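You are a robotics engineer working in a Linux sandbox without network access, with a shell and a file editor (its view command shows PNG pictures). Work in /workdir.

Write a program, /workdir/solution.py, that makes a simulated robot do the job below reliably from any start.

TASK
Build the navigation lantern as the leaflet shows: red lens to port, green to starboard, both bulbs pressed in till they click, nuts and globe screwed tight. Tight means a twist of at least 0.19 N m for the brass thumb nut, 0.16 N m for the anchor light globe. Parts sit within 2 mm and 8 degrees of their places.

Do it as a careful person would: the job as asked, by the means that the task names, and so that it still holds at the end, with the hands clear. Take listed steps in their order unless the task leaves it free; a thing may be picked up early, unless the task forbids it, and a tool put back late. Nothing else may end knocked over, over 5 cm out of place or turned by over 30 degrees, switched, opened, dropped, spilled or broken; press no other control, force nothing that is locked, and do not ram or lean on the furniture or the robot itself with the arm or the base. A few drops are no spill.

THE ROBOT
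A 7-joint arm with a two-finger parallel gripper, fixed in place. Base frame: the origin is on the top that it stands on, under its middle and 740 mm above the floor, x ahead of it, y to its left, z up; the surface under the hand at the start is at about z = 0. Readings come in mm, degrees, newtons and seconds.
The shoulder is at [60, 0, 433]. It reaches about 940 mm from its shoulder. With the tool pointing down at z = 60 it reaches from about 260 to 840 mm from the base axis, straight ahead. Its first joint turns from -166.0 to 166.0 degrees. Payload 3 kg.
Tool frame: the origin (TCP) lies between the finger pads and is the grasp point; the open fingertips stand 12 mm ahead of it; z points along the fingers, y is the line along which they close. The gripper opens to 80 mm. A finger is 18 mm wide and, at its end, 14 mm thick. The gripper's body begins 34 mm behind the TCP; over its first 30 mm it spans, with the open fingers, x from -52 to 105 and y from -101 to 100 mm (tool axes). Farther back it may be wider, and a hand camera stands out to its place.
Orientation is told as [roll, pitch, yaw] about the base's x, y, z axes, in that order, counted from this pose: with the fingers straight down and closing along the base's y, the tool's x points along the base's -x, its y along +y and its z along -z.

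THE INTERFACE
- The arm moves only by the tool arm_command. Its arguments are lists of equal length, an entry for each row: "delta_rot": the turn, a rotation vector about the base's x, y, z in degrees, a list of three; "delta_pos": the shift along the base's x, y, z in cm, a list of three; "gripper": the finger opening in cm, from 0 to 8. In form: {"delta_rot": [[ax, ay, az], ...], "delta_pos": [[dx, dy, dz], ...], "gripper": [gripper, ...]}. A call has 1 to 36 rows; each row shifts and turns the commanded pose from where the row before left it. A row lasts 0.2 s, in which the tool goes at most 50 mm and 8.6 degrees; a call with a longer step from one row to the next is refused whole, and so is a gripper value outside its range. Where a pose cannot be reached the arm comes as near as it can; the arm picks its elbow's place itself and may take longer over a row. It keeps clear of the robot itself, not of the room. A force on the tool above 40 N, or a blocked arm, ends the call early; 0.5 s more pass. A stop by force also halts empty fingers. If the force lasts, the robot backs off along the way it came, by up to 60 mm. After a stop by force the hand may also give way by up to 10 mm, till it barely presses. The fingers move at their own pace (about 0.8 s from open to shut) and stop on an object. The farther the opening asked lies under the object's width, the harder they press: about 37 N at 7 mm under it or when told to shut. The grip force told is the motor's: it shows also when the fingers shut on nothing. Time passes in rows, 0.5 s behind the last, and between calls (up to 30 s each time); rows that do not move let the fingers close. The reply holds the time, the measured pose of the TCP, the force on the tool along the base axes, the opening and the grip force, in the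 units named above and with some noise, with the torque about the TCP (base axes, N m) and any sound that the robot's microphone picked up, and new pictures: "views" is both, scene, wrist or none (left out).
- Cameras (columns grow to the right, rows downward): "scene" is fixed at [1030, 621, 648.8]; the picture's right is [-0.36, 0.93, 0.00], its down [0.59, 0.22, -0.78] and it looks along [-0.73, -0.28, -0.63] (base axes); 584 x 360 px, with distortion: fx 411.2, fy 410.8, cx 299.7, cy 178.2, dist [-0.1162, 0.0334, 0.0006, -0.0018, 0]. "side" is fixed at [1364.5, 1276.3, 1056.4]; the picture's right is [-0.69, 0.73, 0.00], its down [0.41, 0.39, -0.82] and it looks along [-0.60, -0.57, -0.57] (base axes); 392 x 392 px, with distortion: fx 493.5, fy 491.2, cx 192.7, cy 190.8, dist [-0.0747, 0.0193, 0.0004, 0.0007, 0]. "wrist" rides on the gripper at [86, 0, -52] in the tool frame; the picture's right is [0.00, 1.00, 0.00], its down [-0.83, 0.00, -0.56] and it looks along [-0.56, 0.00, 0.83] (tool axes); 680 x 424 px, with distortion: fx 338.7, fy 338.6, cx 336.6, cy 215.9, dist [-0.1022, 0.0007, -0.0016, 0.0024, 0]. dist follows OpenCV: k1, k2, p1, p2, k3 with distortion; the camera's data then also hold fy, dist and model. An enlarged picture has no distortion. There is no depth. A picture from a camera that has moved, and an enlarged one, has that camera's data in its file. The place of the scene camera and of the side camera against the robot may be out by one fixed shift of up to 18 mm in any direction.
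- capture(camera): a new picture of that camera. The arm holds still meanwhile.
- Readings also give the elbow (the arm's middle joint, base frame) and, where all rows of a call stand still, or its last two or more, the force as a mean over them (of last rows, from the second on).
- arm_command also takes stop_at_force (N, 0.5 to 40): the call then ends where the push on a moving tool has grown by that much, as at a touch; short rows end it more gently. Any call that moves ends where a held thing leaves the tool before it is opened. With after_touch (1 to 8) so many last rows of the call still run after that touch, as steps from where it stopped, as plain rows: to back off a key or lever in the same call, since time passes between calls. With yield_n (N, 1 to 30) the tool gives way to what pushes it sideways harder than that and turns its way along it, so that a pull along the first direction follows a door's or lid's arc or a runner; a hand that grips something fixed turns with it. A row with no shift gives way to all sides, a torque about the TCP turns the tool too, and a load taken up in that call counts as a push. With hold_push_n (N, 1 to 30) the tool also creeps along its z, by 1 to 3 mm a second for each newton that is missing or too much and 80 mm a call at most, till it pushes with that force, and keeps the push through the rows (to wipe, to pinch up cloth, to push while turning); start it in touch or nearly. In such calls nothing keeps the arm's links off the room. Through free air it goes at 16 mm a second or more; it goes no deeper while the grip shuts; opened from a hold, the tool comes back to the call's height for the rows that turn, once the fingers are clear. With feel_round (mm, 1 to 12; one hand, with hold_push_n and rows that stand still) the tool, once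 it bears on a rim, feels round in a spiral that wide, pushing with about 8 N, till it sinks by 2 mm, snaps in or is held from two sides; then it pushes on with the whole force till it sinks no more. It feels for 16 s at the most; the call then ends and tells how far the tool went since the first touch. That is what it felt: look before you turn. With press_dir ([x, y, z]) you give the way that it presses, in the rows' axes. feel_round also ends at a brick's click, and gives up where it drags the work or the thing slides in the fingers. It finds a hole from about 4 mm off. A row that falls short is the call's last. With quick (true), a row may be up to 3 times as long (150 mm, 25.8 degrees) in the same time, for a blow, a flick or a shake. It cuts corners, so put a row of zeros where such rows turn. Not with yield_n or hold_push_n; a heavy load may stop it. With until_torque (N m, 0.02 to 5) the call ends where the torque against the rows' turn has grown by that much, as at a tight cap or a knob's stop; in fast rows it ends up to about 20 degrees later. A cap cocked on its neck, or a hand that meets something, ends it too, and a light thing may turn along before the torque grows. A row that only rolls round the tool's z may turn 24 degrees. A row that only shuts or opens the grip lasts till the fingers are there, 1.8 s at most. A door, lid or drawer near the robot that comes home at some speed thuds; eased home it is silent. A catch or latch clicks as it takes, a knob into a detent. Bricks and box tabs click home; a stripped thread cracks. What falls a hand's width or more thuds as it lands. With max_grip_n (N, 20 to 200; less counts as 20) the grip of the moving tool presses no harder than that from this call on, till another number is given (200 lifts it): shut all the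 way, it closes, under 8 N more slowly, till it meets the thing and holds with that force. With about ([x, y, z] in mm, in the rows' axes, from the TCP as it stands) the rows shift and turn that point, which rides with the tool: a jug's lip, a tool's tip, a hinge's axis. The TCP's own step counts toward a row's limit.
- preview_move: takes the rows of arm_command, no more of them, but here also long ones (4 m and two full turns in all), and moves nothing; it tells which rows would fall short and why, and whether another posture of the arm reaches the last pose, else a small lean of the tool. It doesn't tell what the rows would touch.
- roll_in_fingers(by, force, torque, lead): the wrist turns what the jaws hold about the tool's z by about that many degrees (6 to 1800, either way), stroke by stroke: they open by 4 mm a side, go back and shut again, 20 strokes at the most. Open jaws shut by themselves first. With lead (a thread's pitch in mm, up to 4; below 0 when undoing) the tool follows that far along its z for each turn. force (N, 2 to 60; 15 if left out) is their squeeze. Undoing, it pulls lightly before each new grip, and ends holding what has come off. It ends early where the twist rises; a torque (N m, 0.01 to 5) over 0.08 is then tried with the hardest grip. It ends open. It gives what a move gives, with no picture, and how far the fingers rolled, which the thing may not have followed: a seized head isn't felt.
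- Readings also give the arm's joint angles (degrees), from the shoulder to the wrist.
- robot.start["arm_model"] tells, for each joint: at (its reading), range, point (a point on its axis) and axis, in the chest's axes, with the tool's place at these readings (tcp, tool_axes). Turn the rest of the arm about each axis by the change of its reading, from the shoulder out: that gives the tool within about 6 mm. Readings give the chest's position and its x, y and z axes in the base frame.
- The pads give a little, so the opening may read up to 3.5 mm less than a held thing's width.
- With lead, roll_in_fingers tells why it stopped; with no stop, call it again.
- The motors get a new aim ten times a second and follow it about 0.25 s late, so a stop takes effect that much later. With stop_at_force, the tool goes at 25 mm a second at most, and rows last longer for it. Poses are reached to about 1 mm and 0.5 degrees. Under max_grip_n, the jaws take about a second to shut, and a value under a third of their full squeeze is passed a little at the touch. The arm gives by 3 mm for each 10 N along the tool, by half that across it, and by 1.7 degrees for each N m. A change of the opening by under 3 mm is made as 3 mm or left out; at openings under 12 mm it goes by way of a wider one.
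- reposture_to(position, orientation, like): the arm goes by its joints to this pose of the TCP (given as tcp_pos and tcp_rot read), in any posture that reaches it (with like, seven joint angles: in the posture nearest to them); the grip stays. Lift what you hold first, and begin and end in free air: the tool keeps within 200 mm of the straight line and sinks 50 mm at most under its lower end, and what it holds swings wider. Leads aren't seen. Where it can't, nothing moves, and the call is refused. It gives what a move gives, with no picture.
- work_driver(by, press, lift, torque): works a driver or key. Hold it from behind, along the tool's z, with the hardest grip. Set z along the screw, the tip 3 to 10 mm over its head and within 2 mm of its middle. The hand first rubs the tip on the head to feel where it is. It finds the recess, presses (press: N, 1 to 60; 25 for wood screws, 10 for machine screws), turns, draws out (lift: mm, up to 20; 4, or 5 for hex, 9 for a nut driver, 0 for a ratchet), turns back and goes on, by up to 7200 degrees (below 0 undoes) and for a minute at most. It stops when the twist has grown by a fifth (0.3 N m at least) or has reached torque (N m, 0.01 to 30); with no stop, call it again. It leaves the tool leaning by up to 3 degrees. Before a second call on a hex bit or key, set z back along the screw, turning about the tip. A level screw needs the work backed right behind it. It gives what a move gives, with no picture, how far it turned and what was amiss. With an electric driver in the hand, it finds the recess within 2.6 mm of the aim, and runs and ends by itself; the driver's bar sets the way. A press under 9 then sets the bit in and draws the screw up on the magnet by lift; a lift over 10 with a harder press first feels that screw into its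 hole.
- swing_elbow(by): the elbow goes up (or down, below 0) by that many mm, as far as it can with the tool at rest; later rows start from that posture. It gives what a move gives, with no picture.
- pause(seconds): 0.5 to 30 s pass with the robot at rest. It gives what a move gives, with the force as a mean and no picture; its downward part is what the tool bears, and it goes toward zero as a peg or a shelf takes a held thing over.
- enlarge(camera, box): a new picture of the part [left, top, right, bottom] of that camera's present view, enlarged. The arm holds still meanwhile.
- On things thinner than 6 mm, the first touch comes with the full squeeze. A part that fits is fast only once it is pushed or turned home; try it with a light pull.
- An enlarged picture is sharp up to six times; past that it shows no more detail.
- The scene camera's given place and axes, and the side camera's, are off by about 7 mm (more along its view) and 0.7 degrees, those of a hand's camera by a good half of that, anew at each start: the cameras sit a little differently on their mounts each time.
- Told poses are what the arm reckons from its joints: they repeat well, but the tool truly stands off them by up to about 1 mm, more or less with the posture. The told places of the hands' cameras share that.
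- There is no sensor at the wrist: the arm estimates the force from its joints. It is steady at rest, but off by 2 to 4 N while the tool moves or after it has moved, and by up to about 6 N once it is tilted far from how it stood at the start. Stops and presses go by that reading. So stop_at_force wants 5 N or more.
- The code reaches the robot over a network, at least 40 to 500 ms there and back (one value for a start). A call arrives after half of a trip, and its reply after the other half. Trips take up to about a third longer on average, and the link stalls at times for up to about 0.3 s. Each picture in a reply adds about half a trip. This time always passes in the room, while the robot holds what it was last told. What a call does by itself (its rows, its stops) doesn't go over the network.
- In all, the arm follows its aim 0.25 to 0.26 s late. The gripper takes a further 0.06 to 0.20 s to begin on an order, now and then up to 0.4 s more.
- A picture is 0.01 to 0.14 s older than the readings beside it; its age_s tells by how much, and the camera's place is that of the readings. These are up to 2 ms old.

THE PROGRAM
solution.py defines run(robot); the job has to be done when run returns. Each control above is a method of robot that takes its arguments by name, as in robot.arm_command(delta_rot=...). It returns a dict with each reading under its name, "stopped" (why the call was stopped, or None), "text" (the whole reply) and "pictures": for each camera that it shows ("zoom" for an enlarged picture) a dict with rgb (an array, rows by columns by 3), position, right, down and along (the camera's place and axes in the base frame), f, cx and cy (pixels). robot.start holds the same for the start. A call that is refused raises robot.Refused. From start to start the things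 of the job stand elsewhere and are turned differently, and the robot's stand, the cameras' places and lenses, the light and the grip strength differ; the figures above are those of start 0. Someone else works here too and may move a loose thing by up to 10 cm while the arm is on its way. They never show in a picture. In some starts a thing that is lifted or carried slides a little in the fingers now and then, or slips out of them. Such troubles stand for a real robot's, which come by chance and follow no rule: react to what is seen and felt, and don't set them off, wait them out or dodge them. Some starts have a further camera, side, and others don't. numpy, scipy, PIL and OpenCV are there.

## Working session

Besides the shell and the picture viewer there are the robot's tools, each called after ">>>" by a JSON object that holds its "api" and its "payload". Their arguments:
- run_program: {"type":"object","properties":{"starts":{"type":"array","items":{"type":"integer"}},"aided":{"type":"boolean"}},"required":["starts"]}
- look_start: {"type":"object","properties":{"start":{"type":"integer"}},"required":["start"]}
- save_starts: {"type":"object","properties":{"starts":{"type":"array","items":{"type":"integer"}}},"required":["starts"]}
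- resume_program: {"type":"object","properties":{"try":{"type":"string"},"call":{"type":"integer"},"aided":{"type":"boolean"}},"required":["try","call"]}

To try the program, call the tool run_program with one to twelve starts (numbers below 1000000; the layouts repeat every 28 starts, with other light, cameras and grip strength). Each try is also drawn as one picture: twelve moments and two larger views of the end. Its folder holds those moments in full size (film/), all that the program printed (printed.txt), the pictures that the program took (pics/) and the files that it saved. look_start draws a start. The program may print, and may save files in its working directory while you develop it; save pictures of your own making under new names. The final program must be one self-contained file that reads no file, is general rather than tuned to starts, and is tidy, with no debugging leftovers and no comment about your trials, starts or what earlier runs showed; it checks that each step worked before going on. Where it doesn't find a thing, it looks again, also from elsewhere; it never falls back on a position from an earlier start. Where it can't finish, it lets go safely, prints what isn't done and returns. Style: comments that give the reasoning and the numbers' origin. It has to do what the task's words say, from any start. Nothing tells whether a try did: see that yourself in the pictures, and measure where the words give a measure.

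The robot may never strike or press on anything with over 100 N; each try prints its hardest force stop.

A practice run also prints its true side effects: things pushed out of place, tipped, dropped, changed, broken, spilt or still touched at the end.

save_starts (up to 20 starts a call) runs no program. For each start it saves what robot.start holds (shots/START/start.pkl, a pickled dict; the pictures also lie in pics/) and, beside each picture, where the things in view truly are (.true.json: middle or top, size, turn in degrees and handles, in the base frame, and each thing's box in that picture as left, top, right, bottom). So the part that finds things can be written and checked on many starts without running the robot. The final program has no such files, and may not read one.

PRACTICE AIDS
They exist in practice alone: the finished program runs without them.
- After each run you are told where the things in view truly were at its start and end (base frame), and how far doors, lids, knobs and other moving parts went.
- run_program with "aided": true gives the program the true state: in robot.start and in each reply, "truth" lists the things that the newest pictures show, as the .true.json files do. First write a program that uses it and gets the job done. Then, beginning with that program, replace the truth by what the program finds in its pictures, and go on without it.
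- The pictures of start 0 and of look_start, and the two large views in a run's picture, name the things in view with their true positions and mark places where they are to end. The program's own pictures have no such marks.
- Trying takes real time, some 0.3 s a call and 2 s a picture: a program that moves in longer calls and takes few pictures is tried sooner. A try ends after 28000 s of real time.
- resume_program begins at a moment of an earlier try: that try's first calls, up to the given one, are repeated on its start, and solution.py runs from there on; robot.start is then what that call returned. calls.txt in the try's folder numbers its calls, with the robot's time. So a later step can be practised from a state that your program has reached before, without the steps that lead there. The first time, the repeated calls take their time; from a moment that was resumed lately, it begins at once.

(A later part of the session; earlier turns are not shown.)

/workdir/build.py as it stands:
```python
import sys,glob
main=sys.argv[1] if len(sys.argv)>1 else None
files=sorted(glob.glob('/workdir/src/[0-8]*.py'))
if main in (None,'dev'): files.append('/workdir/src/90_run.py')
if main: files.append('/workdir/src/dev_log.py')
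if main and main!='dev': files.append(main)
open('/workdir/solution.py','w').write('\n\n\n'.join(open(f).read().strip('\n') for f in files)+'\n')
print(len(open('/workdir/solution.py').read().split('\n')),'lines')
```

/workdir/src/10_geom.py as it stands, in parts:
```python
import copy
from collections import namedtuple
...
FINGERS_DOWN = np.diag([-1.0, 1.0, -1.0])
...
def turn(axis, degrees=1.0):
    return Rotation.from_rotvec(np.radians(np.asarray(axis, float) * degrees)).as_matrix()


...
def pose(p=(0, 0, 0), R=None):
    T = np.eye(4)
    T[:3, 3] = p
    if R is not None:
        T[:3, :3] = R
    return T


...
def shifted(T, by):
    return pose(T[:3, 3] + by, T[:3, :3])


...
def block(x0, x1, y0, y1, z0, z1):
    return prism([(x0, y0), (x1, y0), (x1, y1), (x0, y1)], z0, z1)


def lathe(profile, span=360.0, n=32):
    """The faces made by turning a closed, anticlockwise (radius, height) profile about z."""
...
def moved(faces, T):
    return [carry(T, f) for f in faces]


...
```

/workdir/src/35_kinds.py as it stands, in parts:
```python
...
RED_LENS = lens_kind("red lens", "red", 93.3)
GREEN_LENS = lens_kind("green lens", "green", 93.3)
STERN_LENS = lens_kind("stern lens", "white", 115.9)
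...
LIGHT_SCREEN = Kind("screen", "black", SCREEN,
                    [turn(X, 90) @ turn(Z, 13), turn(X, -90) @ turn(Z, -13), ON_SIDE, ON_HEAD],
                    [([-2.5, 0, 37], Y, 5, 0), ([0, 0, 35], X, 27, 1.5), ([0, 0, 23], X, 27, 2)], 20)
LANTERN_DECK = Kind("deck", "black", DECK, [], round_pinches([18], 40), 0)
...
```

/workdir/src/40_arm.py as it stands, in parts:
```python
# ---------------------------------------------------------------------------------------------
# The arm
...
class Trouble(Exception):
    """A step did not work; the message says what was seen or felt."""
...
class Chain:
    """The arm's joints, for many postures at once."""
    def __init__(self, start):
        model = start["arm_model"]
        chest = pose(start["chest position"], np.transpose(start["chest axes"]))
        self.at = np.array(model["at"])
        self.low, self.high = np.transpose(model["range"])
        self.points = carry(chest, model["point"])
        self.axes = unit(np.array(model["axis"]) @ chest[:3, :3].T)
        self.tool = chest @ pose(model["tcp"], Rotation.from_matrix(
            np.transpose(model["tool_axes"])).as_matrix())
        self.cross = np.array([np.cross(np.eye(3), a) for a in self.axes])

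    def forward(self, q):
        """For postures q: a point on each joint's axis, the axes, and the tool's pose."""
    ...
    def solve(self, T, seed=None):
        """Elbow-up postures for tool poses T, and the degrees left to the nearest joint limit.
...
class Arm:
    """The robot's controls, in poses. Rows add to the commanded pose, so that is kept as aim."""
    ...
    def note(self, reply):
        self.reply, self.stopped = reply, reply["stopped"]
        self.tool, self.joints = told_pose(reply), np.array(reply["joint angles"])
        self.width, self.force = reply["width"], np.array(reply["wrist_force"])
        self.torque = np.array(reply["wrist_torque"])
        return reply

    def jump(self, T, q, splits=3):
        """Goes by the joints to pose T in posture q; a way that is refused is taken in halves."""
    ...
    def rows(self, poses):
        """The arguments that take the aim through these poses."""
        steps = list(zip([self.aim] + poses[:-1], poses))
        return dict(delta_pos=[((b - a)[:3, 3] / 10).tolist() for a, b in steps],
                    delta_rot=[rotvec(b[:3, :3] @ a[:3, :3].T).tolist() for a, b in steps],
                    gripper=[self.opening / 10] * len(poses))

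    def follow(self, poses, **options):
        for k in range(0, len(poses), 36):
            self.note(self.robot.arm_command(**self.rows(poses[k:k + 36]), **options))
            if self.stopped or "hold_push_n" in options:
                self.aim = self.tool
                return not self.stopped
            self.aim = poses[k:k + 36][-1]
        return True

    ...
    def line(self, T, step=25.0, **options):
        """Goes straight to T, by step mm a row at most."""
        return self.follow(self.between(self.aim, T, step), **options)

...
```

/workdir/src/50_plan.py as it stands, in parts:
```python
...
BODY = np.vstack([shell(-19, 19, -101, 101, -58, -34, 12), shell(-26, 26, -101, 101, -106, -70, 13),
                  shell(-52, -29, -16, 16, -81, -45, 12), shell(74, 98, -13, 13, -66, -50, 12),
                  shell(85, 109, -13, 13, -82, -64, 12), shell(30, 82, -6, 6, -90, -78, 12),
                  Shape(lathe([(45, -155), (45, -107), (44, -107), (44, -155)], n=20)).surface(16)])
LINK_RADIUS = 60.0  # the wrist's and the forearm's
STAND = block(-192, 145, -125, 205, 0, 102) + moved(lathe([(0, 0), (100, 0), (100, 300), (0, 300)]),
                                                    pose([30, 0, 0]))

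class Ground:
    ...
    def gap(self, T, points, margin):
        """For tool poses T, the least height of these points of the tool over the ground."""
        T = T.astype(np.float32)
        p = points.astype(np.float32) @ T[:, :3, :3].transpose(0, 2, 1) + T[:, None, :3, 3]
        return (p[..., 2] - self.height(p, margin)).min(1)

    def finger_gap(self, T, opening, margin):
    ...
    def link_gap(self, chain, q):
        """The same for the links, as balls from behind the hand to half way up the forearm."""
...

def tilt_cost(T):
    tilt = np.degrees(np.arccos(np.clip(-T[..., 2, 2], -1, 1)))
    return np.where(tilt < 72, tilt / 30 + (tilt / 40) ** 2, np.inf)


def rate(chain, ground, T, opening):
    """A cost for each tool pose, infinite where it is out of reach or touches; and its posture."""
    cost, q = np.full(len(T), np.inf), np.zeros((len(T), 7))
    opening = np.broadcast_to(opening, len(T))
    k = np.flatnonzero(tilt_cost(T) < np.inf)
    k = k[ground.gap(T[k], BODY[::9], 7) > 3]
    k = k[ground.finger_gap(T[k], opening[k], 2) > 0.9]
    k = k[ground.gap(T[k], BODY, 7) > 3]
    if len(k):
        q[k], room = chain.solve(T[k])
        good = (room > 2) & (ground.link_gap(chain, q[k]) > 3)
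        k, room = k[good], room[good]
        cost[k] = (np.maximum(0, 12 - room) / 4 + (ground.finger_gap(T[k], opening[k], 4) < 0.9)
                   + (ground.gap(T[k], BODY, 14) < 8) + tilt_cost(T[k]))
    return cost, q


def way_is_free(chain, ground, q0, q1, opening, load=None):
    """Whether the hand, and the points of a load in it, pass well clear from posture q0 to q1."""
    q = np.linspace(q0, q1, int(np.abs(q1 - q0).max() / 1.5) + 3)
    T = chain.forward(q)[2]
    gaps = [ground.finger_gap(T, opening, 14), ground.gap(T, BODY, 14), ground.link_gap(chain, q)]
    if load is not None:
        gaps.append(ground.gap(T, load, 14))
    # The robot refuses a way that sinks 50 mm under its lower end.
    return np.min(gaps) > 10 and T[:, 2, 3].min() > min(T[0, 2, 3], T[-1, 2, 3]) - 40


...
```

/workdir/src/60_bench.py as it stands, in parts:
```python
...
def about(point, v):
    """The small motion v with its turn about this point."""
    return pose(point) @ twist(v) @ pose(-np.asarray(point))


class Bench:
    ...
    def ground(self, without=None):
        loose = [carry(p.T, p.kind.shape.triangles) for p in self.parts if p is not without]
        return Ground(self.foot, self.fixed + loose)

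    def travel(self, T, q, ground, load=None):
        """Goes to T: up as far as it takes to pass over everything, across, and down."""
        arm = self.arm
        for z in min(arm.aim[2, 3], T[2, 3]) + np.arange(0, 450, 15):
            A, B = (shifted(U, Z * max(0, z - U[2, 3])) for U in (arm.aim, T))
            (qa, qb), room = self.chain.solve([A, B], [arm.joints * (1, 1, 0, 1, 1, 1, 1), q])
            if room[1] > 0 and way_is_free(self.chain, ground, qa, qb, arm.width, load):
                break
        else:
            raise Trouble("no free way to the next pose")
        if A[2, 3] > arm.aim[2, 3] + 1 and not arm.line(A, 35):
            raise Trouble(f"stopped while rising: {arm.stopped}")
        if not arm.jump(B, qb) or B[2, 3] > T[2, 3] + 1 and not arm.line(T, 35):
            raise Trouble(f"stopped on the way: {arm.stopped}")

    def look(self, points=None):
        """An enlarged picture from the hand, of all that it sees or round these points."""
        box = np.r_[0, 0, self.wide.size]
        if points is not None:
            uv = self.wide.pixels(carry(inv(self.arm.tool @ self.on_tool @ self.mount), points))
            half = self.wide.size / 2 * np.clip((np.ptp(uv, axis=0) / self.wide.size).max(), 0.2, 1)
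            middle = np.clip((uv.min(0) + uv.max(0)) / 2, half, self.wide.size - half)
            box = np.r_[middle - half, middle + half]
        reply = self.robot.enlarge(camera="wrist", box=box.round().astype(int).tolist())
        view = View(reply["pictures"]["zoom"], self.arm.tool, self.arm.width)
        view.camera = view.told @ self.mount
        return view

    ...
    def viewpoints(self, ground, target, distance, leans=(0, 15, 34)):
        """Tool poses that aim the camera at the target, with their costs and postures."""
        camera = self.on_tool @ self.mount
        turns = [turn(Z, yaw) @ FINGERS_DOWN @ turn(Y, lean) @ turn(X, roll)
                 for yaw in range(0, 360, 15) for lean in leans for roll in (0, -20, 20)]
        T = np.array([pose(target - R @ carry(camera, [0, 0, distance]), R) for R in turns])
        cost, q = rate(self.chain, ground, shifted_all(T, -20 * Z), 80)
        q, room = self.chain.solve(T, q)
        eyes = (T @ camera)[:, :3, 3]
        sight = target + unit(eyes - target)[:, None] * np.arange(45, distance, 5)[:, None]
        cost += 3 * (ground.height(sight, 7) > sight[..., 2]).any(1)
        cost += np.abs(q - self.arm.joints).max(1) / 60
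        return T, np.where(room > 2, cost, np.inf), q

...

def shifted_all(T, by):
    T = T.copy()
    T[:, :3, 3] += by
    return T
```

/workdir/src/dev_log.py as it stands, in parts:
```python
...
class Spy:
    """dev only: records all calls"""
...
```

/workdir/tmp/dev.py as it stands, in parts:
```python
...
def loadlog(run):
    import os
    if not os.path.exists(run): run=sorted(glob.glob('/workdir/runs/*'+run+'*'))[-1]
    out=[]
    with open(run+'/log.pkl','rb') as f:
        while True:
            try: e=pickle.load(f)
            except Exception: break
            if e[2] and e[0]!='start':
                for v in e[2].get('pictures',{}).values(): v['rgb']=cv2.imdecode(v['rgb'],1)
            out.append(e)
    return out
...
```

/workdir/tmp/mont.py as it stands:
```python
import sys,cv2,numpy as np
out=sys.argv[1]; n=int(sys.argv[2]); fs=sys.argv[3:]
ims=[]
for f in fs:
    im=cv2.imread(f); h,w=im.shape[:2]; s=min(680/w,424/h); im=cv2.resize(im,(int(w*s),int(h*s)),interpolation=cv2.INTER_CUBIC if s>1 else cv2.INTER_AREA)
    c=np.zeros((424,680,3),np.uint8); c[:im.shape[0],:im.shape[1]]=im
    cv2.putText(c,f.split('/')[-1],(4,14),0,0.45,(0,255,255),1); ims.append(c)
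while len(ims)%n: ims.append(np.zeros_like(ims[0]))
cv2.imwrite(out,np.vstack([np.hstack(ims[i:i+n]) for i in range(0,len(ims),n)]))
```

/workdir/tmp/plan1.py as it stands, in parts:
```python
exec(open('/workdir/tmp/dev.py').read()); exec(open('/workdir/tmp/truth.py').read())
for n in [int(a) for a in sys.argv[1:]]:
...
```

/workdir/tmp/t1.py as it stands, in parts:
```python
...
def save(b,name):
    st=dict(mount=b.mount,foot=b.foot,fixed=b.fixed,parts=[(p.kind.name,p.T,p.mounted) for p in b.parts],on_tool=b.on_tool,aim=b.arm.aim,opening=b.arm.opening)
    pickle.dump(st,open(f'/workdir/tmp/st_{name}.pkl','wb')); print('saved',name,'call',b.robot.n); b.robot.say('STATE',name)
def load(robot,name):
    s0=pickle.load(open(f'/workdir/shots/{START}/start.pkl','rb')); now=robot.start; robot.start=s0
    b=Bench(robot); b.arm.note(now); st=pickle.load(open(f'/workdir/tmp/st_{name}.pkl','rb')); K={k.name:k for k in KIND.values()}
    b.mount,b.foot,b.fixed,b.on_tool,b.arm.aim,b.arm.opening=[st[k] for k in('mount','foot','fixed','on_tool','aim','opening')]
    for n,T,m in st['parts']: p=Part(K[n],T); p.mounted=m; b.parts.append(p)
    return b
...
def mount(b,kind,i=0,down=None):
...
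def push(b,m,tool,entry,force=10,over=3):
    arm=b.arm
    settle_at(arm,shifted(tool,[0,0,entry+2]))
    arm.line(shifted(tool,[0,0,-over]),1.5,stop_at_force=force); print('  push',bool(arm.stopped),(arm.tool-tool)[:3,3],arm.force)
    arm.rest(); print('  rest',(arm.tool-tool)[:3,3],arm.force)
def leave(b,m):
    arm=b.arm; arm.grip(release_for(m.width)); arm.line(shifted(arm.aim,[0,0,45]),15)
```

```bash
cd /workdir && head -24 runs/011_start20/printed.txt | cut -c1-160; T=runs/011_start20/trace.txt; (grep -n -E '^(6[6-9]|7[0-9]) ' $T; tail -8 $T) | cut -c1-270 | sed 's/arm_command/ac/; s/; the commanded.*//; s/r: \[[-0.,]*\],//'; cd runs/011_start20 && ls o*.png | tr '\n' ' '; python ../../tmp/mont.py /workdir/tmp/m.png 3 o02_hand.png o04_hand.png o05_pick.png o06_hand.png $(ls o*.png | tail -1) pics/$(ls pics | grep png | tail -2 | head -1)
```

```text
cal 0.9947711192090739 [ 1.6   2.21 -0.51 -0.31  0.    0.3 ] [395.72 280.34  -0.71   0.12   0.17 -90.08]
saved cal call 8
found 0.9393939393939394
large bulb pick fit 0.96 [ 0.    0.02 -0.43] [-0.31 -0.27 -0.29] w 40 final False
  grip 39.8 28.5
  in hand 0.95 [-0.53 -0.27  0.47  0.05 -0.53 -0.09]
  set down True [ 0.3  -0.08 -0.27] [ 0.  -1.1  1. ]
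large bulb pick fit 0.99 [0.03 0.01 0.18] [7.15 1.73 0.12] w 24 final False
  grip 22.8 27.0
  in hand 0.94 [-0.25 -0.14  0.16  0.02  0.49  0.09]
  set down True [-0.11  0.18  0.97] [ 1.  -0.7  0.4]
large bulb pick fit 0.95 [ 0.02 -0.05  0.  ] [-0.21  0.83  0.22] w 24 final True
  grip 24.1 29.3
  in hand 0.86 [-0.12 -0.16  0.45  0.26  0.06  0.  ]
  foot [ 0.11  0.37 -0.85 -0.07 -0.08  0.07] [1.0, 1.0] [381, 520]
saved bulbhover call 59
  settled 1 [-0.13 -0.16 -0.72]
  push True [-0.03  0.54 10.48] [-1.1 -0.8  0.1]
  rest [ 0.17  0.14 10.68] [-2.8  0.7  0.8]
  step 10.7 [-3.1 -0.8  5. ] None []
  step 10.6 [-4.1 -1.1  7.6] None []
  step 6.0 [-0.8  0.2  0.1] None []
  step 4.9 [-0.4  0.4  0.3] None []
  step 3.4 [-0.6  0.5  0.2] None []
68:66 ac {n: 1,d: [0.0,0.0,-1.5],g: 0.0} -> t108 p[396.0,279.9,85.9] r[0.2,0.0,-59.9] F[-4.1,-1.1,7.6] M[-0.04,-0.16,0.1] w24.1 g28.6  
69:67 ac {n: 1,d: [0.0,0.0,-1.5],g: 0.0} -> t109 p[395.8,279.5,81.3] r[0.2,0.0,-59.9] F[-0.8,0.2,0.1] M[0.01,-0.06,0.13] w24.1 g28.4  
70:68 ac {n: 1,d: [0.0,0.0,-1.5],g: 0.0} -> t110 p[395.7,279.5,80.2] r[0.2,0.0,-59.9] F[-0.4,0.4,0.3] M[-0.07,-0.11,0.11] w24.1 g29.1  
71:69 ac {n: 1,d: [0.0,0.0,-1.5],g: 0.0} -> t111 p[395.9,279.8,78.7] r[0.2,0.0,-59.9] F[-0.6,0.5,0.2] M[-0.03,-0.1,0.07] w24.1 g28.9  
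72:70 ac {n: 1,d: [0.0,0.0,-1.5],g: 0.0} -> t112 p[395.8,279.8,77.3] r[0.2,0.0,-59.9] F[-1.0,0.7,0.5] M[-0.13,-0.19,0.12] w24.1 g29.2  
73:71 ac {n: 1,d: [0.0,0.0,-1.5],g: 0.0} -> t113 p[395.9,279.9,77.2] r[0.2,0.0,-59.9] F[-2.6,0.0,5.4] M[-0.15,-0.2,0.09] w24.1 g28.7  
74:72 ac {n: 1,d: [0.0,0.0,-1.5],g: 0.0} -> t114 p[395.9,280.0,77.2] r[0.2,0.0,-59.9] F[-3.2,-1.0,8.4] M[-0.16,-0.15,0.11] w24.1 g29.0  
75:73 ac {n: 1,d: [0.0,0.0,-1.5],g: 0.0} -> t116 p[395.9,280.0,77.1] r[0.2,0.0,-59.9] F[-4.5,-2.2,14.0] M[-0.19,-0.14,0.11] w24.1 g28.8  
76:74 ac {n: 1,d: [0.0,0.0,-1.5],g: 0.0} -> t117 p[396.0,280.0,77.0] r[0.2,0.0,-59.9] F[-5.5,-3.3,16.8] M[-0.17,-0.14,0.11] w24.1 g28.5  
77:75 ac {n: 1,d: [0.0,0.0,-1.5],g: 0.0} -> t118 p[395.5,280.0,76.1] r[0.2,0.0,-59.8] F[-7.3,-1.6,19.1] M[-0.19,-0.09,0.1] w24.1 g29.1  heard: snap
78:76 ac {n: 1,d: [0.0,0.0,-1.5],g: 0.0} -> t119 p[395.6,280.1,76.0] r[0.2,0.0,-59.8] F[-8.3,-2.0,22.1] M[-0.16,-0.14,0.09] w24.1 g28.7  
79:77 ac {n: 1,d: [0.0,0.0,8.2],g: 0.0} -> t120 p[395.6,280.0,76.0] r[0.3,0.1,-59.8] F[-3.6,2.5,0.6] M[-0.07,-0.23,0.12] w24.1 g28.3  
80:78 ac {n: 1,d: [0.0,0.0,0.0],g: 32.0} -> t121 p[396.5,279.3,75.8] r[0.3,0.0,-60.3] F[-0.1,1.7,0.0] M[-0.16,-0.03,0.13] w32.0 g0.3  mean force: [-0.83, 1.89, 0.02]
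81:79 ac {n: 4,d: [0.0,0.0,45.0],g: 32.0} -> t123 p[395.9,279.3,120.2] r[0.3,0.0,-60.3] F[1.1,1.1,-0.4] M[-0.16,0.13,0.03] w32.0 g0.1  
193 ac {n: 7,d: [0.0,0.0,215.3],g: 12.5} -> t302 p[394.5,317.9,337.7] r[0.7,0.0,179.4] F[-0.2,0.2,-0.7] M[0.07,-0.13,0.15] w12.2 g0.0  
194 reposture_to {position: [195.0,239.5,337.0],orientation: [0.0,0.0,180.0]} -> t305 p[194.9,239.2,336.5] r[0.0,0.0,-179.9] F[-0.5,0.4,-0.2] M[-0.05,-0.05,0.13] w12.2 g0.1  
195 ac {n: 8,d: [0.0,0.0,-255.0],g: 12.5} -> t306 p[194.2,238.9,253.6] r[0.1,-0.1,-179.9] F[0.4,-0.2,0.8] M[0.09,0.02,-0.02] w12.2 g0.1  out of reach, approached as far as the arm can: row 3 (row 3: the arm would meet the robot's body; short by
196 ac {n: 1,d: [0.0,0.0,0.0],g: 52.0} -> t308 p[194.3,238.8,253.7] r[0.1,-0.1,-179.9] F[0.5,-0.3,0.7] M[0.1,0.04,-0.02] w52.4 g0.0  mean force: [0.54, -0.21, 0.88]
197 enlarge {camera: wrist,box: [259,48,428,153]} ->   3.84 times; it has an f, cx and cy of its own
198 ac {n: 2,d: [-0.3,0.6,-30.2],r: [-0.0,0.0,-0.1],g: 52.0} -> t310 p[194.4,238.8,253.7] r[0.1,-0.1,-179.9] F[0.5,-0.1,0.7] M[0.07,0.03,-0.03] w52.4 g0.1  out of reach, approached as far as the arm can: row 1 (row 1: the arm would meet the robot's body; short 
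199 ac {n: 5,d: [0.0,0.0,-25.0],g: 52.0,stop_at_force: 8} -> t311 p[194.5,239.1,252.6] r[0.1,-0.1,-179.9] F[0.5,-0.2,1.2] M[0.14,0.06,0.04] w52.4 g0.0  out of reach, approached as far as the arm can: row 1 (row 1: the arm would meet the robot'
200 ac {n: 1,d: [0.0,0.0,0.0],g: 0.0,max_grip_n: 30} -> t313 p[194.5,239.1,252.6] r[0.1,-0.1,-179.9] F[0.4,0.0,1.0] M[0.14,0.05,0.03] w0.0 g15.2  mean force: [0.43, -0.06, 1.13]
o01_pick.png o02_hand.png o03_pick.png o04_hand.png o05_pick.png o06_hand.png o07_pick.png o08_hand.png o09_pick.png o10_hand.png o11_pick.png o12_hand.png o13_pick.png o14_hand.png o15_pick.png o16_hand.png o17_pick.png 
```

View /workdir/tmp/m.png

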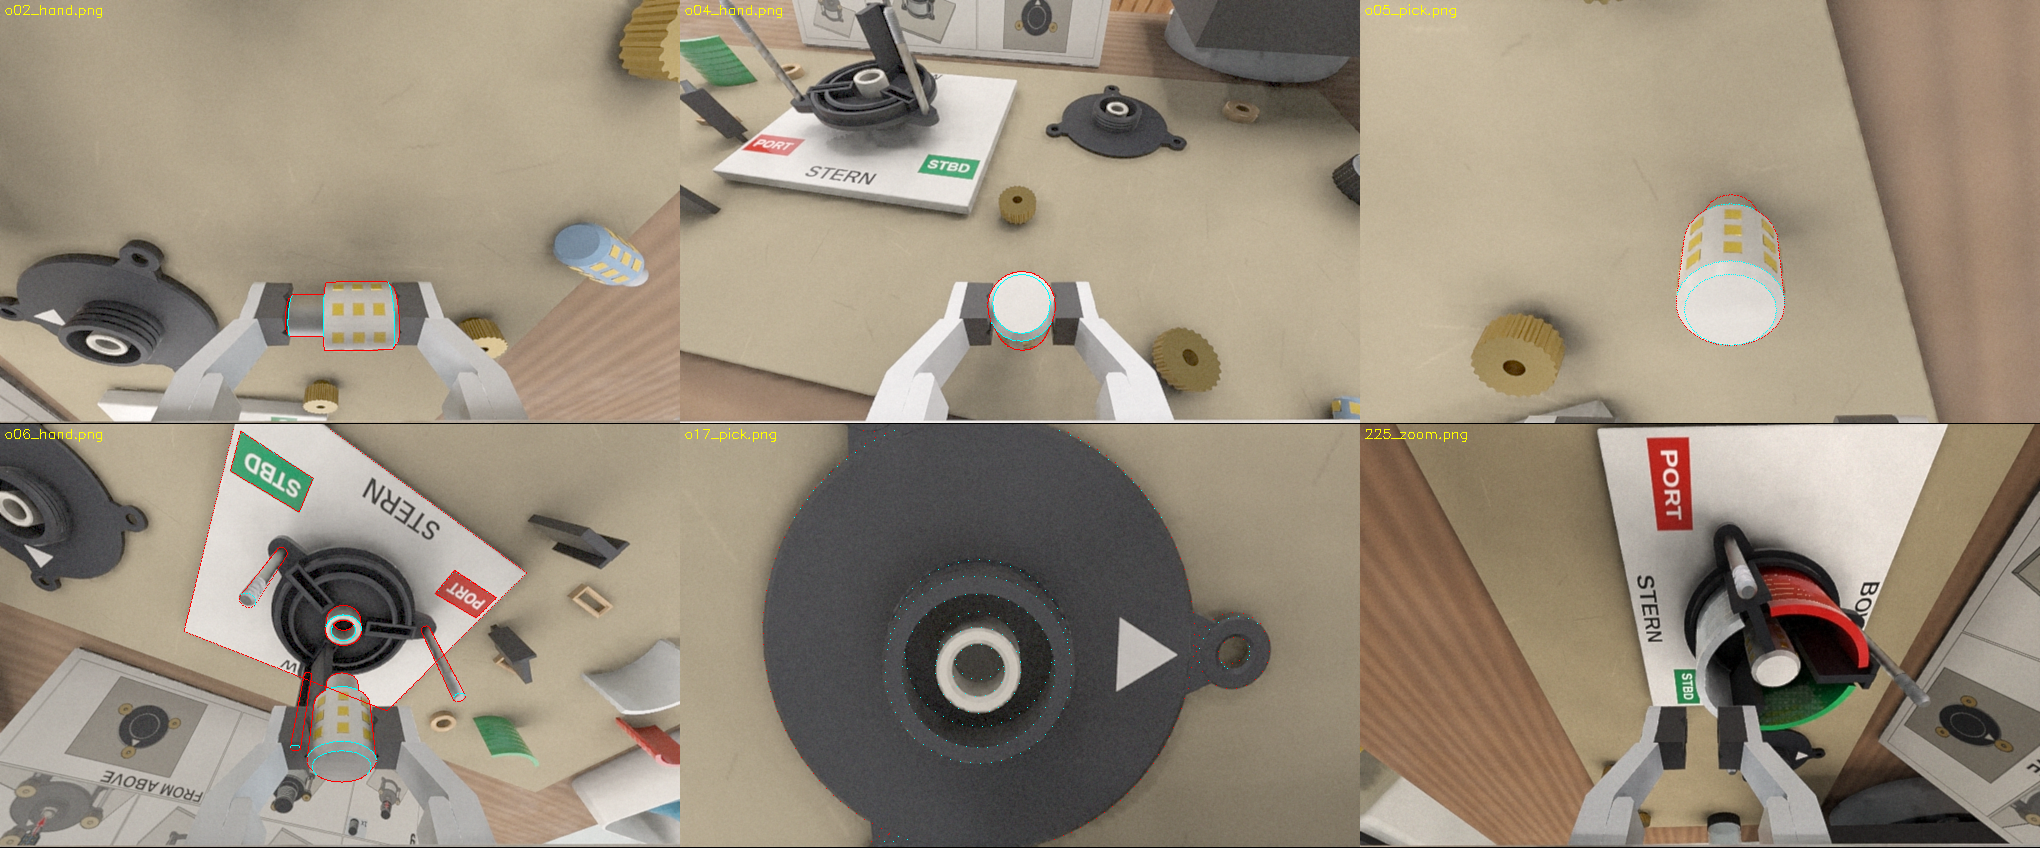

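```bash
cd /workdir
python - <<'EOF'
exec(open('/workdir/tmp/dev.py').read())
L=loadlog('011_start20')
for i in (194,195,199):
    r=L[i][2]; print({k:v for k,v in r.items() if k not in('text','pictures','chest axes','chest position','wrist_force','wrist_torque')})
c=Chain(L[0][2]); P,_,T=c.forward(np.array([L[195][2]['joint angles']])); print(P[0])
print(repr(L[75][2]['heard']))
L=loadlog('008_start20'); print(L[23][2]['stopped'])
EOF
cat > tmp/t3.py <<'EOF'
def run(robot):
    import pickle
    arm=Arm(robot); ch=arm.chain; out=[]
    arm.line(shifted(arm.aim,[0,0,120]))
    for az in (60,0,-75,-130):
        u=turn(Z,az)@X; S=np.array([60,0,0.])
        for yaw in (0,60,-60):
            R=turn(Z,az+yaw+45)@FINGERS_DOWN
            T=pose(S+330*u+[0,0,400],R); q=ch.solve(T)[0][0]; arm.jump(T,q)
            for tilt in (0,20,40):
              Rt=turn(np.cross(Z,u),tilt)@R
              for r in range(130,331,20):
                for z in (300,30):
                    A=pose(S+330*u+[0,0,z],Rt); B=pose(S+r*u+[0,0,z],Rt)
                    if z==300 and r!=130: continue
                    if z==30 and r!=130: continue
                    poses=[A]+[pose(S+rr*u+[0,0,z],Rt) for rr in range(320,100,-10)]
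                    p=robot.preview_move(**arm.rows(poses)); t=p.get('would fall short') or 'ok'
                    out.append((az,yaw,tilt,z,p['text'])); print(az,yaw,tilt,z,t[:150])
    pickle.dump(out,open('out.pkl','wb'))
EOF
python build.py tmp/t3.py
```

```text
{'stopped': None, 'time': 304.7, 'tcp_pos': [194.9, 239.2, 336.5], 'tcp_rot': [0.0, 0.0, -179.9], 'width': 12.2, 'grasp_force': 0.1, 'joint angles': [61.0, -45.5, -0.6, 173.2, -0.5, 52.3, -119.1], 'elbow': [-20.1, -146.9, 712.8]}
{'stopped': None, 'time': 306.5, 'tcp_pos': [194.2, 238.9, 253.6], 'tcp_rot': [0.1, -0.1, -179.9], 'width': 12.2, 'grasp_force': 0.1, 'joint angles': [106.1, -46.1, -63.3, 173.7, -58.1, 49.3, -81.5], 'elbow': [187.1, -174.0, 678.9], 'out of reach, approached as far as the arm can': "row 3 (row 3: the arm would meet the robot's body; short by 12.0 mm and 0.0 degrees)", "joints allow a turn about the tool's z of": [200.0, 0.0]}
{'stopped': None, 'time': 310.8, 'tcp_pos': [194.5, 239.1, 252.6], 'tcp_rot': [0.1, -0.1, -179.9], 'width': 52.4, 'grasp_force': 0.0, 'joint angles': [106.1, -45.8, -63.4, 173.7, -58.2, 48.9, -81.5], 'elbow': [187.2, -172.1, 679.9], 'out of reach, approached as far as the arm can': "row 1 (row 1: the arm would meet the robot's body; short by 4.0 mm and 0.0 degrees)", "joints allow a turn about the tool's z of": [200.0, 0.0]}
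[[  60.1    -0.01  433.  ]
 [  60.1    -0.01  433.  ]
 [ 123.16 -218.79  652.13]
 [ 186.9  -173.74  678.84]
 [ 208.35  152.18  460.63]
 [ 208.35  152.18  460.63]
 [ 195.07  238.83  353.43]]
'snap'
stopped in row 7: the force on the tool changed by as much as was asked; the commanded pose now lies on the row's line, as far along as the tool got
1034 lines
```

>>> {"api": "run_program", "payload": {"starts": [20]}}

```text
start 20: the program ran to its end; ended at 68 s after 85 calls; force stops 0; side effects: none; picture: runs/012_start20/film.png
truly, at the start (base frame, mm): light screen middle [487.0, 392.0, 32.0], turned 1.0 degrees; light screen middle [529.0, 314.0, 32.0], turned 148.0 degrees; red side lens middle [766.0, 305.0, 32.0], turned -76.0 degrees; white stern lens middle [658.0, 351.0, 32.0], turned -19.0 degrees; green side lens middle [622.0, 233.0, 32.0], turned 101.0 degrees; lantern deck middle [195.0, 231.0, 18.0], turned 180.0 degrees; large lantern bulb middle [325.0, 155.0, 21.0], turned -9.0 degrees; small lantern bulb middle [103.0, 454.0, 18.0], turned 70.0 degrees; brass thumb nut middle [263.0, 356.0, 17.0], turned -61.0 degrees; brass thumb nut middle [170.0, 431.0, 17.0], turned -96.0 degrees; brass thumb nut middle [32.0, 417.0, 17.0], turned 162.0 degrees; anchor light globe middle [4.0, 291.0, 37.0], turned 94.0 degrees
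truly, at the end (base frame, mm): light screen middle [487.0, 392.0, 32.0], turned 1.0 degrees; light screen middle [529.0, 314.0, 32.0], turned 148.0 degrees; red side lens middle [766.0, 305.0, 32.0], turned -76.0 degrees; white stern lens middle [658.0, 351.0, 32.0], turned -19.0 degrees; green side lens middle [622.0, 233.0, 32.0], turned 101.0 degrees; lantern deck middle [195.0, 231.0, 18.0], turned 180.0 degrees; large lantern bulb middle [325.0, 155.0, 21.0], turned -9.0 degrees; small lantern bulb middle [103.0, 454.0, 18.0], turned 70.0 degrees; brass thumb nut middle [263.0, 356.0, 17.0], turned -61.0 degrees; brass thumb nut middle [170.0, 431.0, 17.0], turned -96.0 degrees; brass thumb nut middle [32.0, 417.0, 17.0], turned 162.0 degrees; anchor light globe middle [4.0, 291.0, 37.0], turned 94.0 degrees
eaches the last po
-130 0 20 30 row 7, 8, 9, 10, 11, 12, 13, 14, 15, 16, 17, 18, 19, 20, 21, 22, 23 (row 7: the arm would meet the robot's body; short by 8.0 mm and 0.0 degrees; no c
-130 0 40 300 row 22, 23 (row 22: the arm would meet the robot's body; short by 10.0 mm and 0.0 degrees; no clear posture reaches the last pose from here; it does w
-130 0 40 30 row 17, 18, 19, 20, 21, 22, 23 (row 17: the arm would meet the robot's body; short by 4.0 mm and 0.0 degrees; no clear posture reaches the last pose f
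-130 60 0 300 row 8, 9, 10, 11, 12, 13, 14, 15, 16, 17, 18, 19, 20, 21, 22, 23 (row 8: the arm would meet the robot's body; short by 8.0 mm and 0.0 degrees; no clea
-130 60 0 30 row 5, 6, 7, 8, 9, 10, 11, 12, 13, 14, 15, 16, 17, 18, 19, 20, 21, 22, 23 (row 5: the arm would meet the robot's body; short by 9.0 mm and 0.0 degrees
-130 60 20 300 row 16, 17, 18, 19, 20, 21, 22, 23 (row 16: the arm would meet the robot's body; short by 9.0 mm and 0.0 degrees; no clear posture reaches the last po
-130 60 20 30 row 7, 8, 9, 10, 11, 12, 13, 14, 15, 16, 17, 18, 19, 20, 21, 22, 23 (row 7: the arm would meet the robot's body; short by 6.0 mm and 0.0 degrees; no c
-130 60 40 300 row 22, 23 (row 22: joint 1, 4 at its end (1 is at the shoulder); short by 5.0 mm and 0.0 degrees; no clear posture reaches the last pose from here; i
-130 60 40 30 row 11, 12, 13, 14, 15, 16, 17, 18, 19, 20, 21, 22, 23 (row 11: the arm would meet the robot's body; short by 4.0 mm and 0.0 degrees; no clear posture
-130 -60 0 300 row 8, 9, 10, 11, 12, 13, 14, 15, 16, 17, 18, 19, 20, 21, 22, 23 (row 8: the arm would meet the robot's body; short by 8.0 mm and 0.0 degrees; no clea
-130 -60 0 30 row 6, 7, 8, 9, 10, 11, 12, 13, 14, 15, 16, 17, 18, 19, 20, 21, 22, 23 (row 6: the arm would meet the robot's body; short by 11.0 mm and 0.0 degrees; 
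-130 -60 20 300 row 16, 17, 18, 19, 20, 21, 22, 23 (row 16: the arm would meet the robot's body; short by 9.0 mm and 0.0 degrees; no clear posture reaches the last po
-130 -60 20 30 row 8, 9, 10, 11, 12, 13, 14, 15, 16, 17, 18, 19, 20, 21, 22, 23 (row 8: the arm would meet the robot's body; short by 13.0 mm and 0.0 degrees; no cle
-130 -60 40 300 row 22, 23 (row 22: the arm would meet the robot's body; short by 6.0 mm and 0.0 degrees; no clear posture reaches the last pose from here; it does wi
-130 -60 40 30 row 10, 11, 12, 13, 14, 15, 16, 17, 18, 19, 20, 21, 22, 23 (row 10: the arm would meet the robot's body; short by 12.0 mm and 0.0 degrees; no clear po
```

```bash
cd /workdir && cat > tmp/a.py <<'EOF'
exec(open('/workdir/tmp/dev.py').read())
import re
out=pickle.load(open('/workdir/runs/012_start20/out.pkl','rb')); ch=Chain(pickle.load(open('/workdir/shots/20/start.pkl','rb')))
rows={}
for az,yaw,tilt,z,t in out:
    m=re.search(r'\(row (\d+): ([^;]*); short by ([\d.]+)',t)
    u=turn(Z,az)@X; Rt=turn(np.cross(Z,u),tilt)@turn(Z,az+yaw+45)@FINGERS_DOWN
    rr=np.arange(330,100,-2.); T=np.array([pose([60,0,0]+r*u+[0,0,z],Rt) for r in rr]); q,room=ch.solve(T); k=np.argmax(room<2) if (room<2).any() else -1
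    r=330-10*(int(m[1])-1)+float(m[3]) if m else 0
    rows.setdefault((az,tilt,z),[]).append('%3d%s'%(r,'b' if m and 'body' in m[2] else 'j'))
    if yaw==-60: rows[az,tilt,z].append('  mine %d j4=%.0f j6=%.0f'%(rr[k],q[k,3],q[k,5]))
for k in sorted(rows,key=lambda k:(k[2],k[1])): print(k,*rows[k])
for z in (30,80,130,180,230,280,330): print(z,ch.solve(pose([335,0,z],FINGERS_DOWN)))
EOF
python tmp/a.py
```

```text
(60, 0, 30) 300b 261b 340b   mine 250 j4=167 j6=-28
(0, 0, 30) 174b 193b 198b   mine 250 j4=167 j6=-28
(-75, 0, 30) 226j 234b 250b   mine 250 j4=167 j6=-28
(-130, 0, 30) 315b 299b 291b   mine 250 j4=167 j6=-28
(60, 20, 30) 280b 241b 228b   mine 146 j4=172 j6=-11
(0, 20, 30) 150b 168b 174b   mine 146 j4=172 j6=-11
(-75, 20, 30) 206b 211b 164b   mine 146 j4=172 j6=-11
(-130, 20, 30) 278b 276b 273b   mine 146 j4=172 j6=-11
(60, 40, 30) 261b 223b 212b   mine 102 j4=167 j6=14
(0, 40, 30) 121b 140b 140b   mine 102 j4=167 j6=14
(-75, 40, 30) 181b 175b 130b   mine 102 j4=167 j6=14
(-130, 40, 30) 174b 234b 252b   mine 102 j4=167 j6=14
(60, 0, 300) 258b 258b 258b   mine 298 j4=172 j6=41
(0, 0, 300) 244j 244j 244j   mine 298 j4=172 j6=41
(-75, 0, 300) 244j 244j 244j   mine 298 j4=172 j6=41
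(-130, 0, 300) 268b 268b 268b   mine 298 j4=172 j6=41
(60, 20, 300) 188b 189b 188b   mine 216 j4=172 j6=66
(0, 20, 300) 168b 162j 175b   mine 216 j4=172 j6=66
(-75, 20, 300) 168b 162j 179b   mine 216 j4=172 j6=66
(-130, 20, 300) 189b 189b 189b   mine 216 j4=172 j6=66
(60, 40, 300) 130b 126b 128b   mine 142 j4=172 j6=83
(0, 40, 300) 130b 126b 128b   mine 142 j4=172 j6=83
(-75, 40, 300) 130b 116b 130b   mine 142 j4=172 j6=83
(-130, 40, 300) 130b 125j 126b   mine 142 j4=172 j6=83
30 (array([[ -0.01,  40.12,   0.  , 163.75,   0.  , -23.88,  -0.02]]), array([6.12]))
80 (array([[ -0.01,  26.58,   0.  , 169.67,   0.  , -16.26,  -0.01]]), array([4.33]))
130 (array([[ -0.01,  11.12,   0.  , 174.42,  -0.01,  -5.54,  -0.01]]), array([-0.42]))
180 (array([[ -0.  ,  -5.61,   0.  , 177.51,   0.01,   8.09,  -0.02]]), array([-3.51]))
230 (array([[ -0.  , -21.78,   0.  , 178.49,   0.01,  23.29,  -0.02]]), array([-4.49]))
280 (array([[ -0.01, -35.12,   0.  , 177.15,   0.  ,  37.97,  -0.02]]), array([-3.15]))
330 (array([[ -0.01, -44.47,   0.  , 173.76,   0.  ,  50.7 ,  -0.02]]), array([0.24]))
```

```bash
cd /workdir && python - <<'EOF'
s=open('src/40_arm.py').read()
s=s.replace('''        self.reply, self.stopped = reply, reply["stopped"]
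''','''        self.reply, self.heard = reply, reply.get("heard", "")
        self.short = reply.get("out of reach, approached as far as the arm can")
        self.stopped = reply["stopped"] or self.short
''')
open('src/40_arm.py','w').write(s)
s=open('src/50_plan.py').read()
s=s.replace('''STAND = block(-192, 145, -125, 205, 0, 102) + moved(lathe([(0, 0), (100, 0), (100, 300), (0, 300)]),
                                                    pose([30, 0, 0]))''','''# The robot's own mounting plate and base, with the 8 mm more that it keeps from them by itself.
STAND = block(-200, 153, -133, 213, 0, 108) + moved(lathe([(0, 0), (100, 0), (100, 300), (0, 300)]),
                                                    pose([30, 0, 0]))''')
s=s.replace('''        q[k], room = chain.solve(T[k])
''','''        q[k], room = chain.solve(T[k])
        room = np.minimum(room, chain.solve(raised(T[k], HOVER), q[k])[1] + 1)
''')
s=s.replace('''def tilt_cost(T):''','''HOVER = 55.0  # the hand comes straight down from this high: clear of the tallest loose part


def raised(T, by):
    T = np.array(T)
    T[..., 2, 3] += by
    return T


def tilt_cost(T):''')
a=s.index('def way_is_free'); b=s.index('# ------',a)
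s=s[:a]+'''def way_is_free(chain, ground, q0, q1, opening, load):
    """Whether the hand, and the points of a load in it, pass well clear from posture q0 to q1."""
    q = np.linspace(q0, q1, int(np.abs(q1 - q0).max() / 1.5) + 3)
    T = chain.forward(q)[2]
    gaps = [ground.finger_gap(T, opening, 14), ground.gap(T, BODY, 14), ground.link_gap(chain, q)]
    if load is not None:
        gaps.append(ground.gap(T, load, 14))
    return np.min(gaps) > 10


def find_way(chain, ground, ends, postures, opening, load):
    """The lowest free way between two poses: straight up, across by the joints, straight down.

    Gives the postures for the way across. Near the base the elbow can't fold enough for a long
    straight rise; there the way goes on by the joints, outward and up.
    """
    rises = np.arange(0, 460, 15)
    columns = []
    for T, q in zip(ends, postures):
        q, room = chain.solve([raised(T, r) for r in rises], q * (1, 1, 0, 1, 1, 1, 1))
        straight = max(1, np.argmax(np.r_[room, 0] < 1.5)) - 1
        columns.append((np.clip(q, chain.low + 2, chain.high - 2), room, straight))
    ways = []
    for i, j in itertools.product(range(len(rises)), repeat=2):
        za, zb = ends[0][2, 3] + rises[i], ends[1][2, 3] + rises[j]
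        if abs(za - zb) < 8 or i == 0 and za > zb or j == 0 and zb > za:
            (qa, ra, sa), (qb, rb, sb) = columns
            if min(ra[i], rb[j]) > -15:
                way = [qa[min(i, sa)]] + [qa[i]] * (i > sa) + [qb[j]] * (j > sb) + [qb[min(j, sb)]]
                ways.append((i + j, rises[min(i, sa)], way, rises[min(j, sb)]))
                if j > sb:
                    ways.append((i + j - 0.5, ways[-1][1], way[:-2] + way[-1:], ways[-1][3]))
                if i > sa:
                    ways.append((i + j - 0.5, ways[-1][1], way[:1] + way[2:], ways[-1][3]))
    for _, up, way, down in sorted(ways, key=lambda w: w[0]):
        if all(way_is_free(chain, ground, *leg, opening, load) for leg in zip(way, way[1:])):
            return up, way[1:], down
    raise Trouble("no free way to the next pose")


'''+s[b:]
open('src/50_plan.py','w').write(s)
s=open('src/60_bench.py').read()
a=s.index('    def travel'); b=s.index('    def look')
s=s[:a]+'''    def travel(self, T, q, ground, load=None):
        arm = self.arm
        up, way, down = find_way(self.chain, ground, [arm.aim, T], [arm.joints, q], arm.width, load)
        poses = [*self.chain.forward(np.array(way))[2][:-1], raised(T, down)]
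        if not ((not up or arm.line(raised(arm.aim, up), 35)) and all(map(arm.jump, poses, way))
                and (not down or arm.line(T, 35))):
            raise Trouble(f"stopped on the way: {arm.stopped}")

'''+s[b:]
s=s.replace('shifted_all(T, -20 * Z)','raised(T, -20)')
s=s[:s.index('def shifted_all')].rstrip()+'\n'
open('src/60_bench.py','w').write(s)
EOF
sed -i 's/^import copy$/import copy\nimport itertools/' src/10_geom.py
cat > tmp/t1b.py <<'EOF'
exec(open('/workdir/tmp/t1.py').read())
def probe(b,tool,entry,ax,ay,offs,depth=3):
    arm=b.arm; res=[]
    for d in offs:
        T=shifted(tool,d[0]*ax+d[1]*ay); T=about(T[:3,3],[0,0,0,0,0,d[2]])@T
        arm.line(raised(T,entry+6)); arm.line(raised(T,entry+1)); e=(arm.tool-tool)[:3,3]
        arm.line(raised(T,depth),1.2,stop_at_force=8); e2=(arm.tool-tool)[:3,3]
        res.append((e@ax,e@ay,d[2],e2[2],e2@ax,e2@ay))
        arm.line(raised(arm.aim,entry+4-e2[2]))
    return np.array(res)
def run(robot):
    robot=Spy(robot); b=load(robot,'bulb'); arm=b.arm
    for i,kind in enumerate([LIGHT_SCREEN,LIGHT_SCREEN,RED_LENS,GREEN_LENS,STERN_LENS]):
        part,m,tool=mount(b,kind,i)
        if i in (0,2):
            r=probe(b,tool,7.5,part.T[:3,0],part.T[:3,1],[(x,y,0) for x in (-1,-.5,0,.5,1) for y in (-1,-.5,0,.5,1)])
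            pickle.dump(r,open(f'probe{i}.pkl','wb'))
            arm.line(raised(shifted(tool,-1.*part.T[:3,0]+1.*part.T[:3,1]),10))
            arm.follow([arm.aim]*2,hold_push_n=8,feel_round=2); print('feel',(arm.tool-tool)[:3,3],arm.force,arm.stopped)
        else: push(b,m,tool,8,10)
        leave(b,m)
    b.look(); save(b,'lens')
    part,m,tool=mount(b,LANTERN_DECK); save(b,'deckhover'); push(b,m,tool,16,10); leave(b,m); b.look(); save(b,'deck')
EOF
python build.py tmp/t1b.py
```

```text
1067 lines
```

>>> {"api": "resume_program", "payload": {"try": "011_start20", "call": 80}}

```text
start 20: the program crashed; ended at 124 s after 0 calls; force stops 0; side effects: none; picture: runs/013_start20/film.png
truly, at the start (base frame, mm): light screen middle [487.0, 392.0, 32.0], turned 1.0 degrees; light screen middle [529.0, 314.0, 32.0], turned 148.0 degrees; red side lens middle [766.0, 305.0, 32.0], turned -76.0 degrees; white stern lens middle [658.0, 351.0, 32.0], turned -19.0 degrees; green side lens middle [622.0, 233.0, 32.0], turned 101.0 degrees; lantern deck middle [195.0, 231.0, 18.0], turned 180.0 degrees; large lantern bulb middle [325.0, 155.0, 21.0], turned -9.0 degrees; small lantern bulb middle [103.0, 454.0, 18.0], turned 70.0 degrees; brass thumb nut middle [263.0, 356.0, 17.0], turned -61.0 degrees; brass thumb nut middle [170.0, 431.0, 17.0], turned -96.0 degrees; brass thumb nut middle [32.0, 417.0, 17.0], turned 162.0 degrees; anchor light globe middle [4.0, 291.0, 37.0], turned 94.0 degrees
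truly, at the end (base frame, mm): light screen middle [487.0, 392.0, 32.0], turned 1.0 degrees; light screen middle [529.0, 314.0, 32.0], turned 148.0 degrees; red side lens middle [766.0, 305.0, 32.0], turned -76.0 degrees; white stern lens middle [658.0, 351.0, 32.0], turned -19.0 degrees; green side lens middle [622.0, 233.0, 32.0], turned 101.0 degrees; lantern deck middle [195.0, 232.0, 18.0], turned 180.0 degrees; large lantern bulb middle [395.0, 280.0, 65.0], turned 71.0 degrees; small lantern bulb middle [105.0, 454.0, 18.0], turned -19.0 degrees; brass thumb nut middle [263.0, 356.0, 17.0], turned -61.0 degrees; brass thumb nut middle [170.0, 431.0, 17.0], turned -96.0 degrees; brass thumb nut middle [32.0, 417.0, 17.0], turned 162.0 degrees; anchor light globe middle [4.0, 291.0, 37.0], turned 94.0 degrees; lantern foot middle [395.0, 280.0, 58.0], turned 180.0 degrees; lantern kit board middle [395.0, 305.0, 9.0], turned 180.0 degrees; lantern leaflet middle [417.0, 15.0, 133.0], turned 180.0 degrees; instrument board middle [565.0, 500.0, -211.0], turned 180.0 degrees
truly, parts that move: blue mailer right front ear turns from 90 (shut) to 0 (open) degrees: -0 at the start, -0 to -0 on the way, -0 at the end; blue mailer front wall turns from 90 (shut) to 0 (open) degrees: 0 at the start, 0 to 0 on the way, 0 at the end; blue mailer left front ear turns from 90 (shut) to 0 (open) degrees: -0 at the start, -0 to -0 on the way, -0 at the end
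Traceback (most recent call last):
  File "solution.py", line 1057, in run
    part,m,tool=mount(b,kind,i)
                ~~~~~^^^^^^^^^^
  File "<string>", line 81, in mount
  File "<string>", line 40, in take
  File "solution.py", line 940, in travel
    up, way, down = find_way(self.chain, ground, [arm.aim, T], [arm.joints, q], arm.width, load)
                    ~~~~~~~~^^^^^^^^^^^^^^^^^^^^^^^^^^^^^^^^^^^^^^^^^^^^^^^^^^^^^^^^^^^^^^^^^^^^
  File "solution.py", line 779, in find_way
    way = [qa[min(i, sa)]] + [qa[i]] * (i > sa) + [qb[j]] * (j > sb) + [qb[min(j, sb)]]
                             ~~~~~~~~^~~~~~~~~~
TypeError: can't multiply sequence by non-int of type 'numpy.bool'
```

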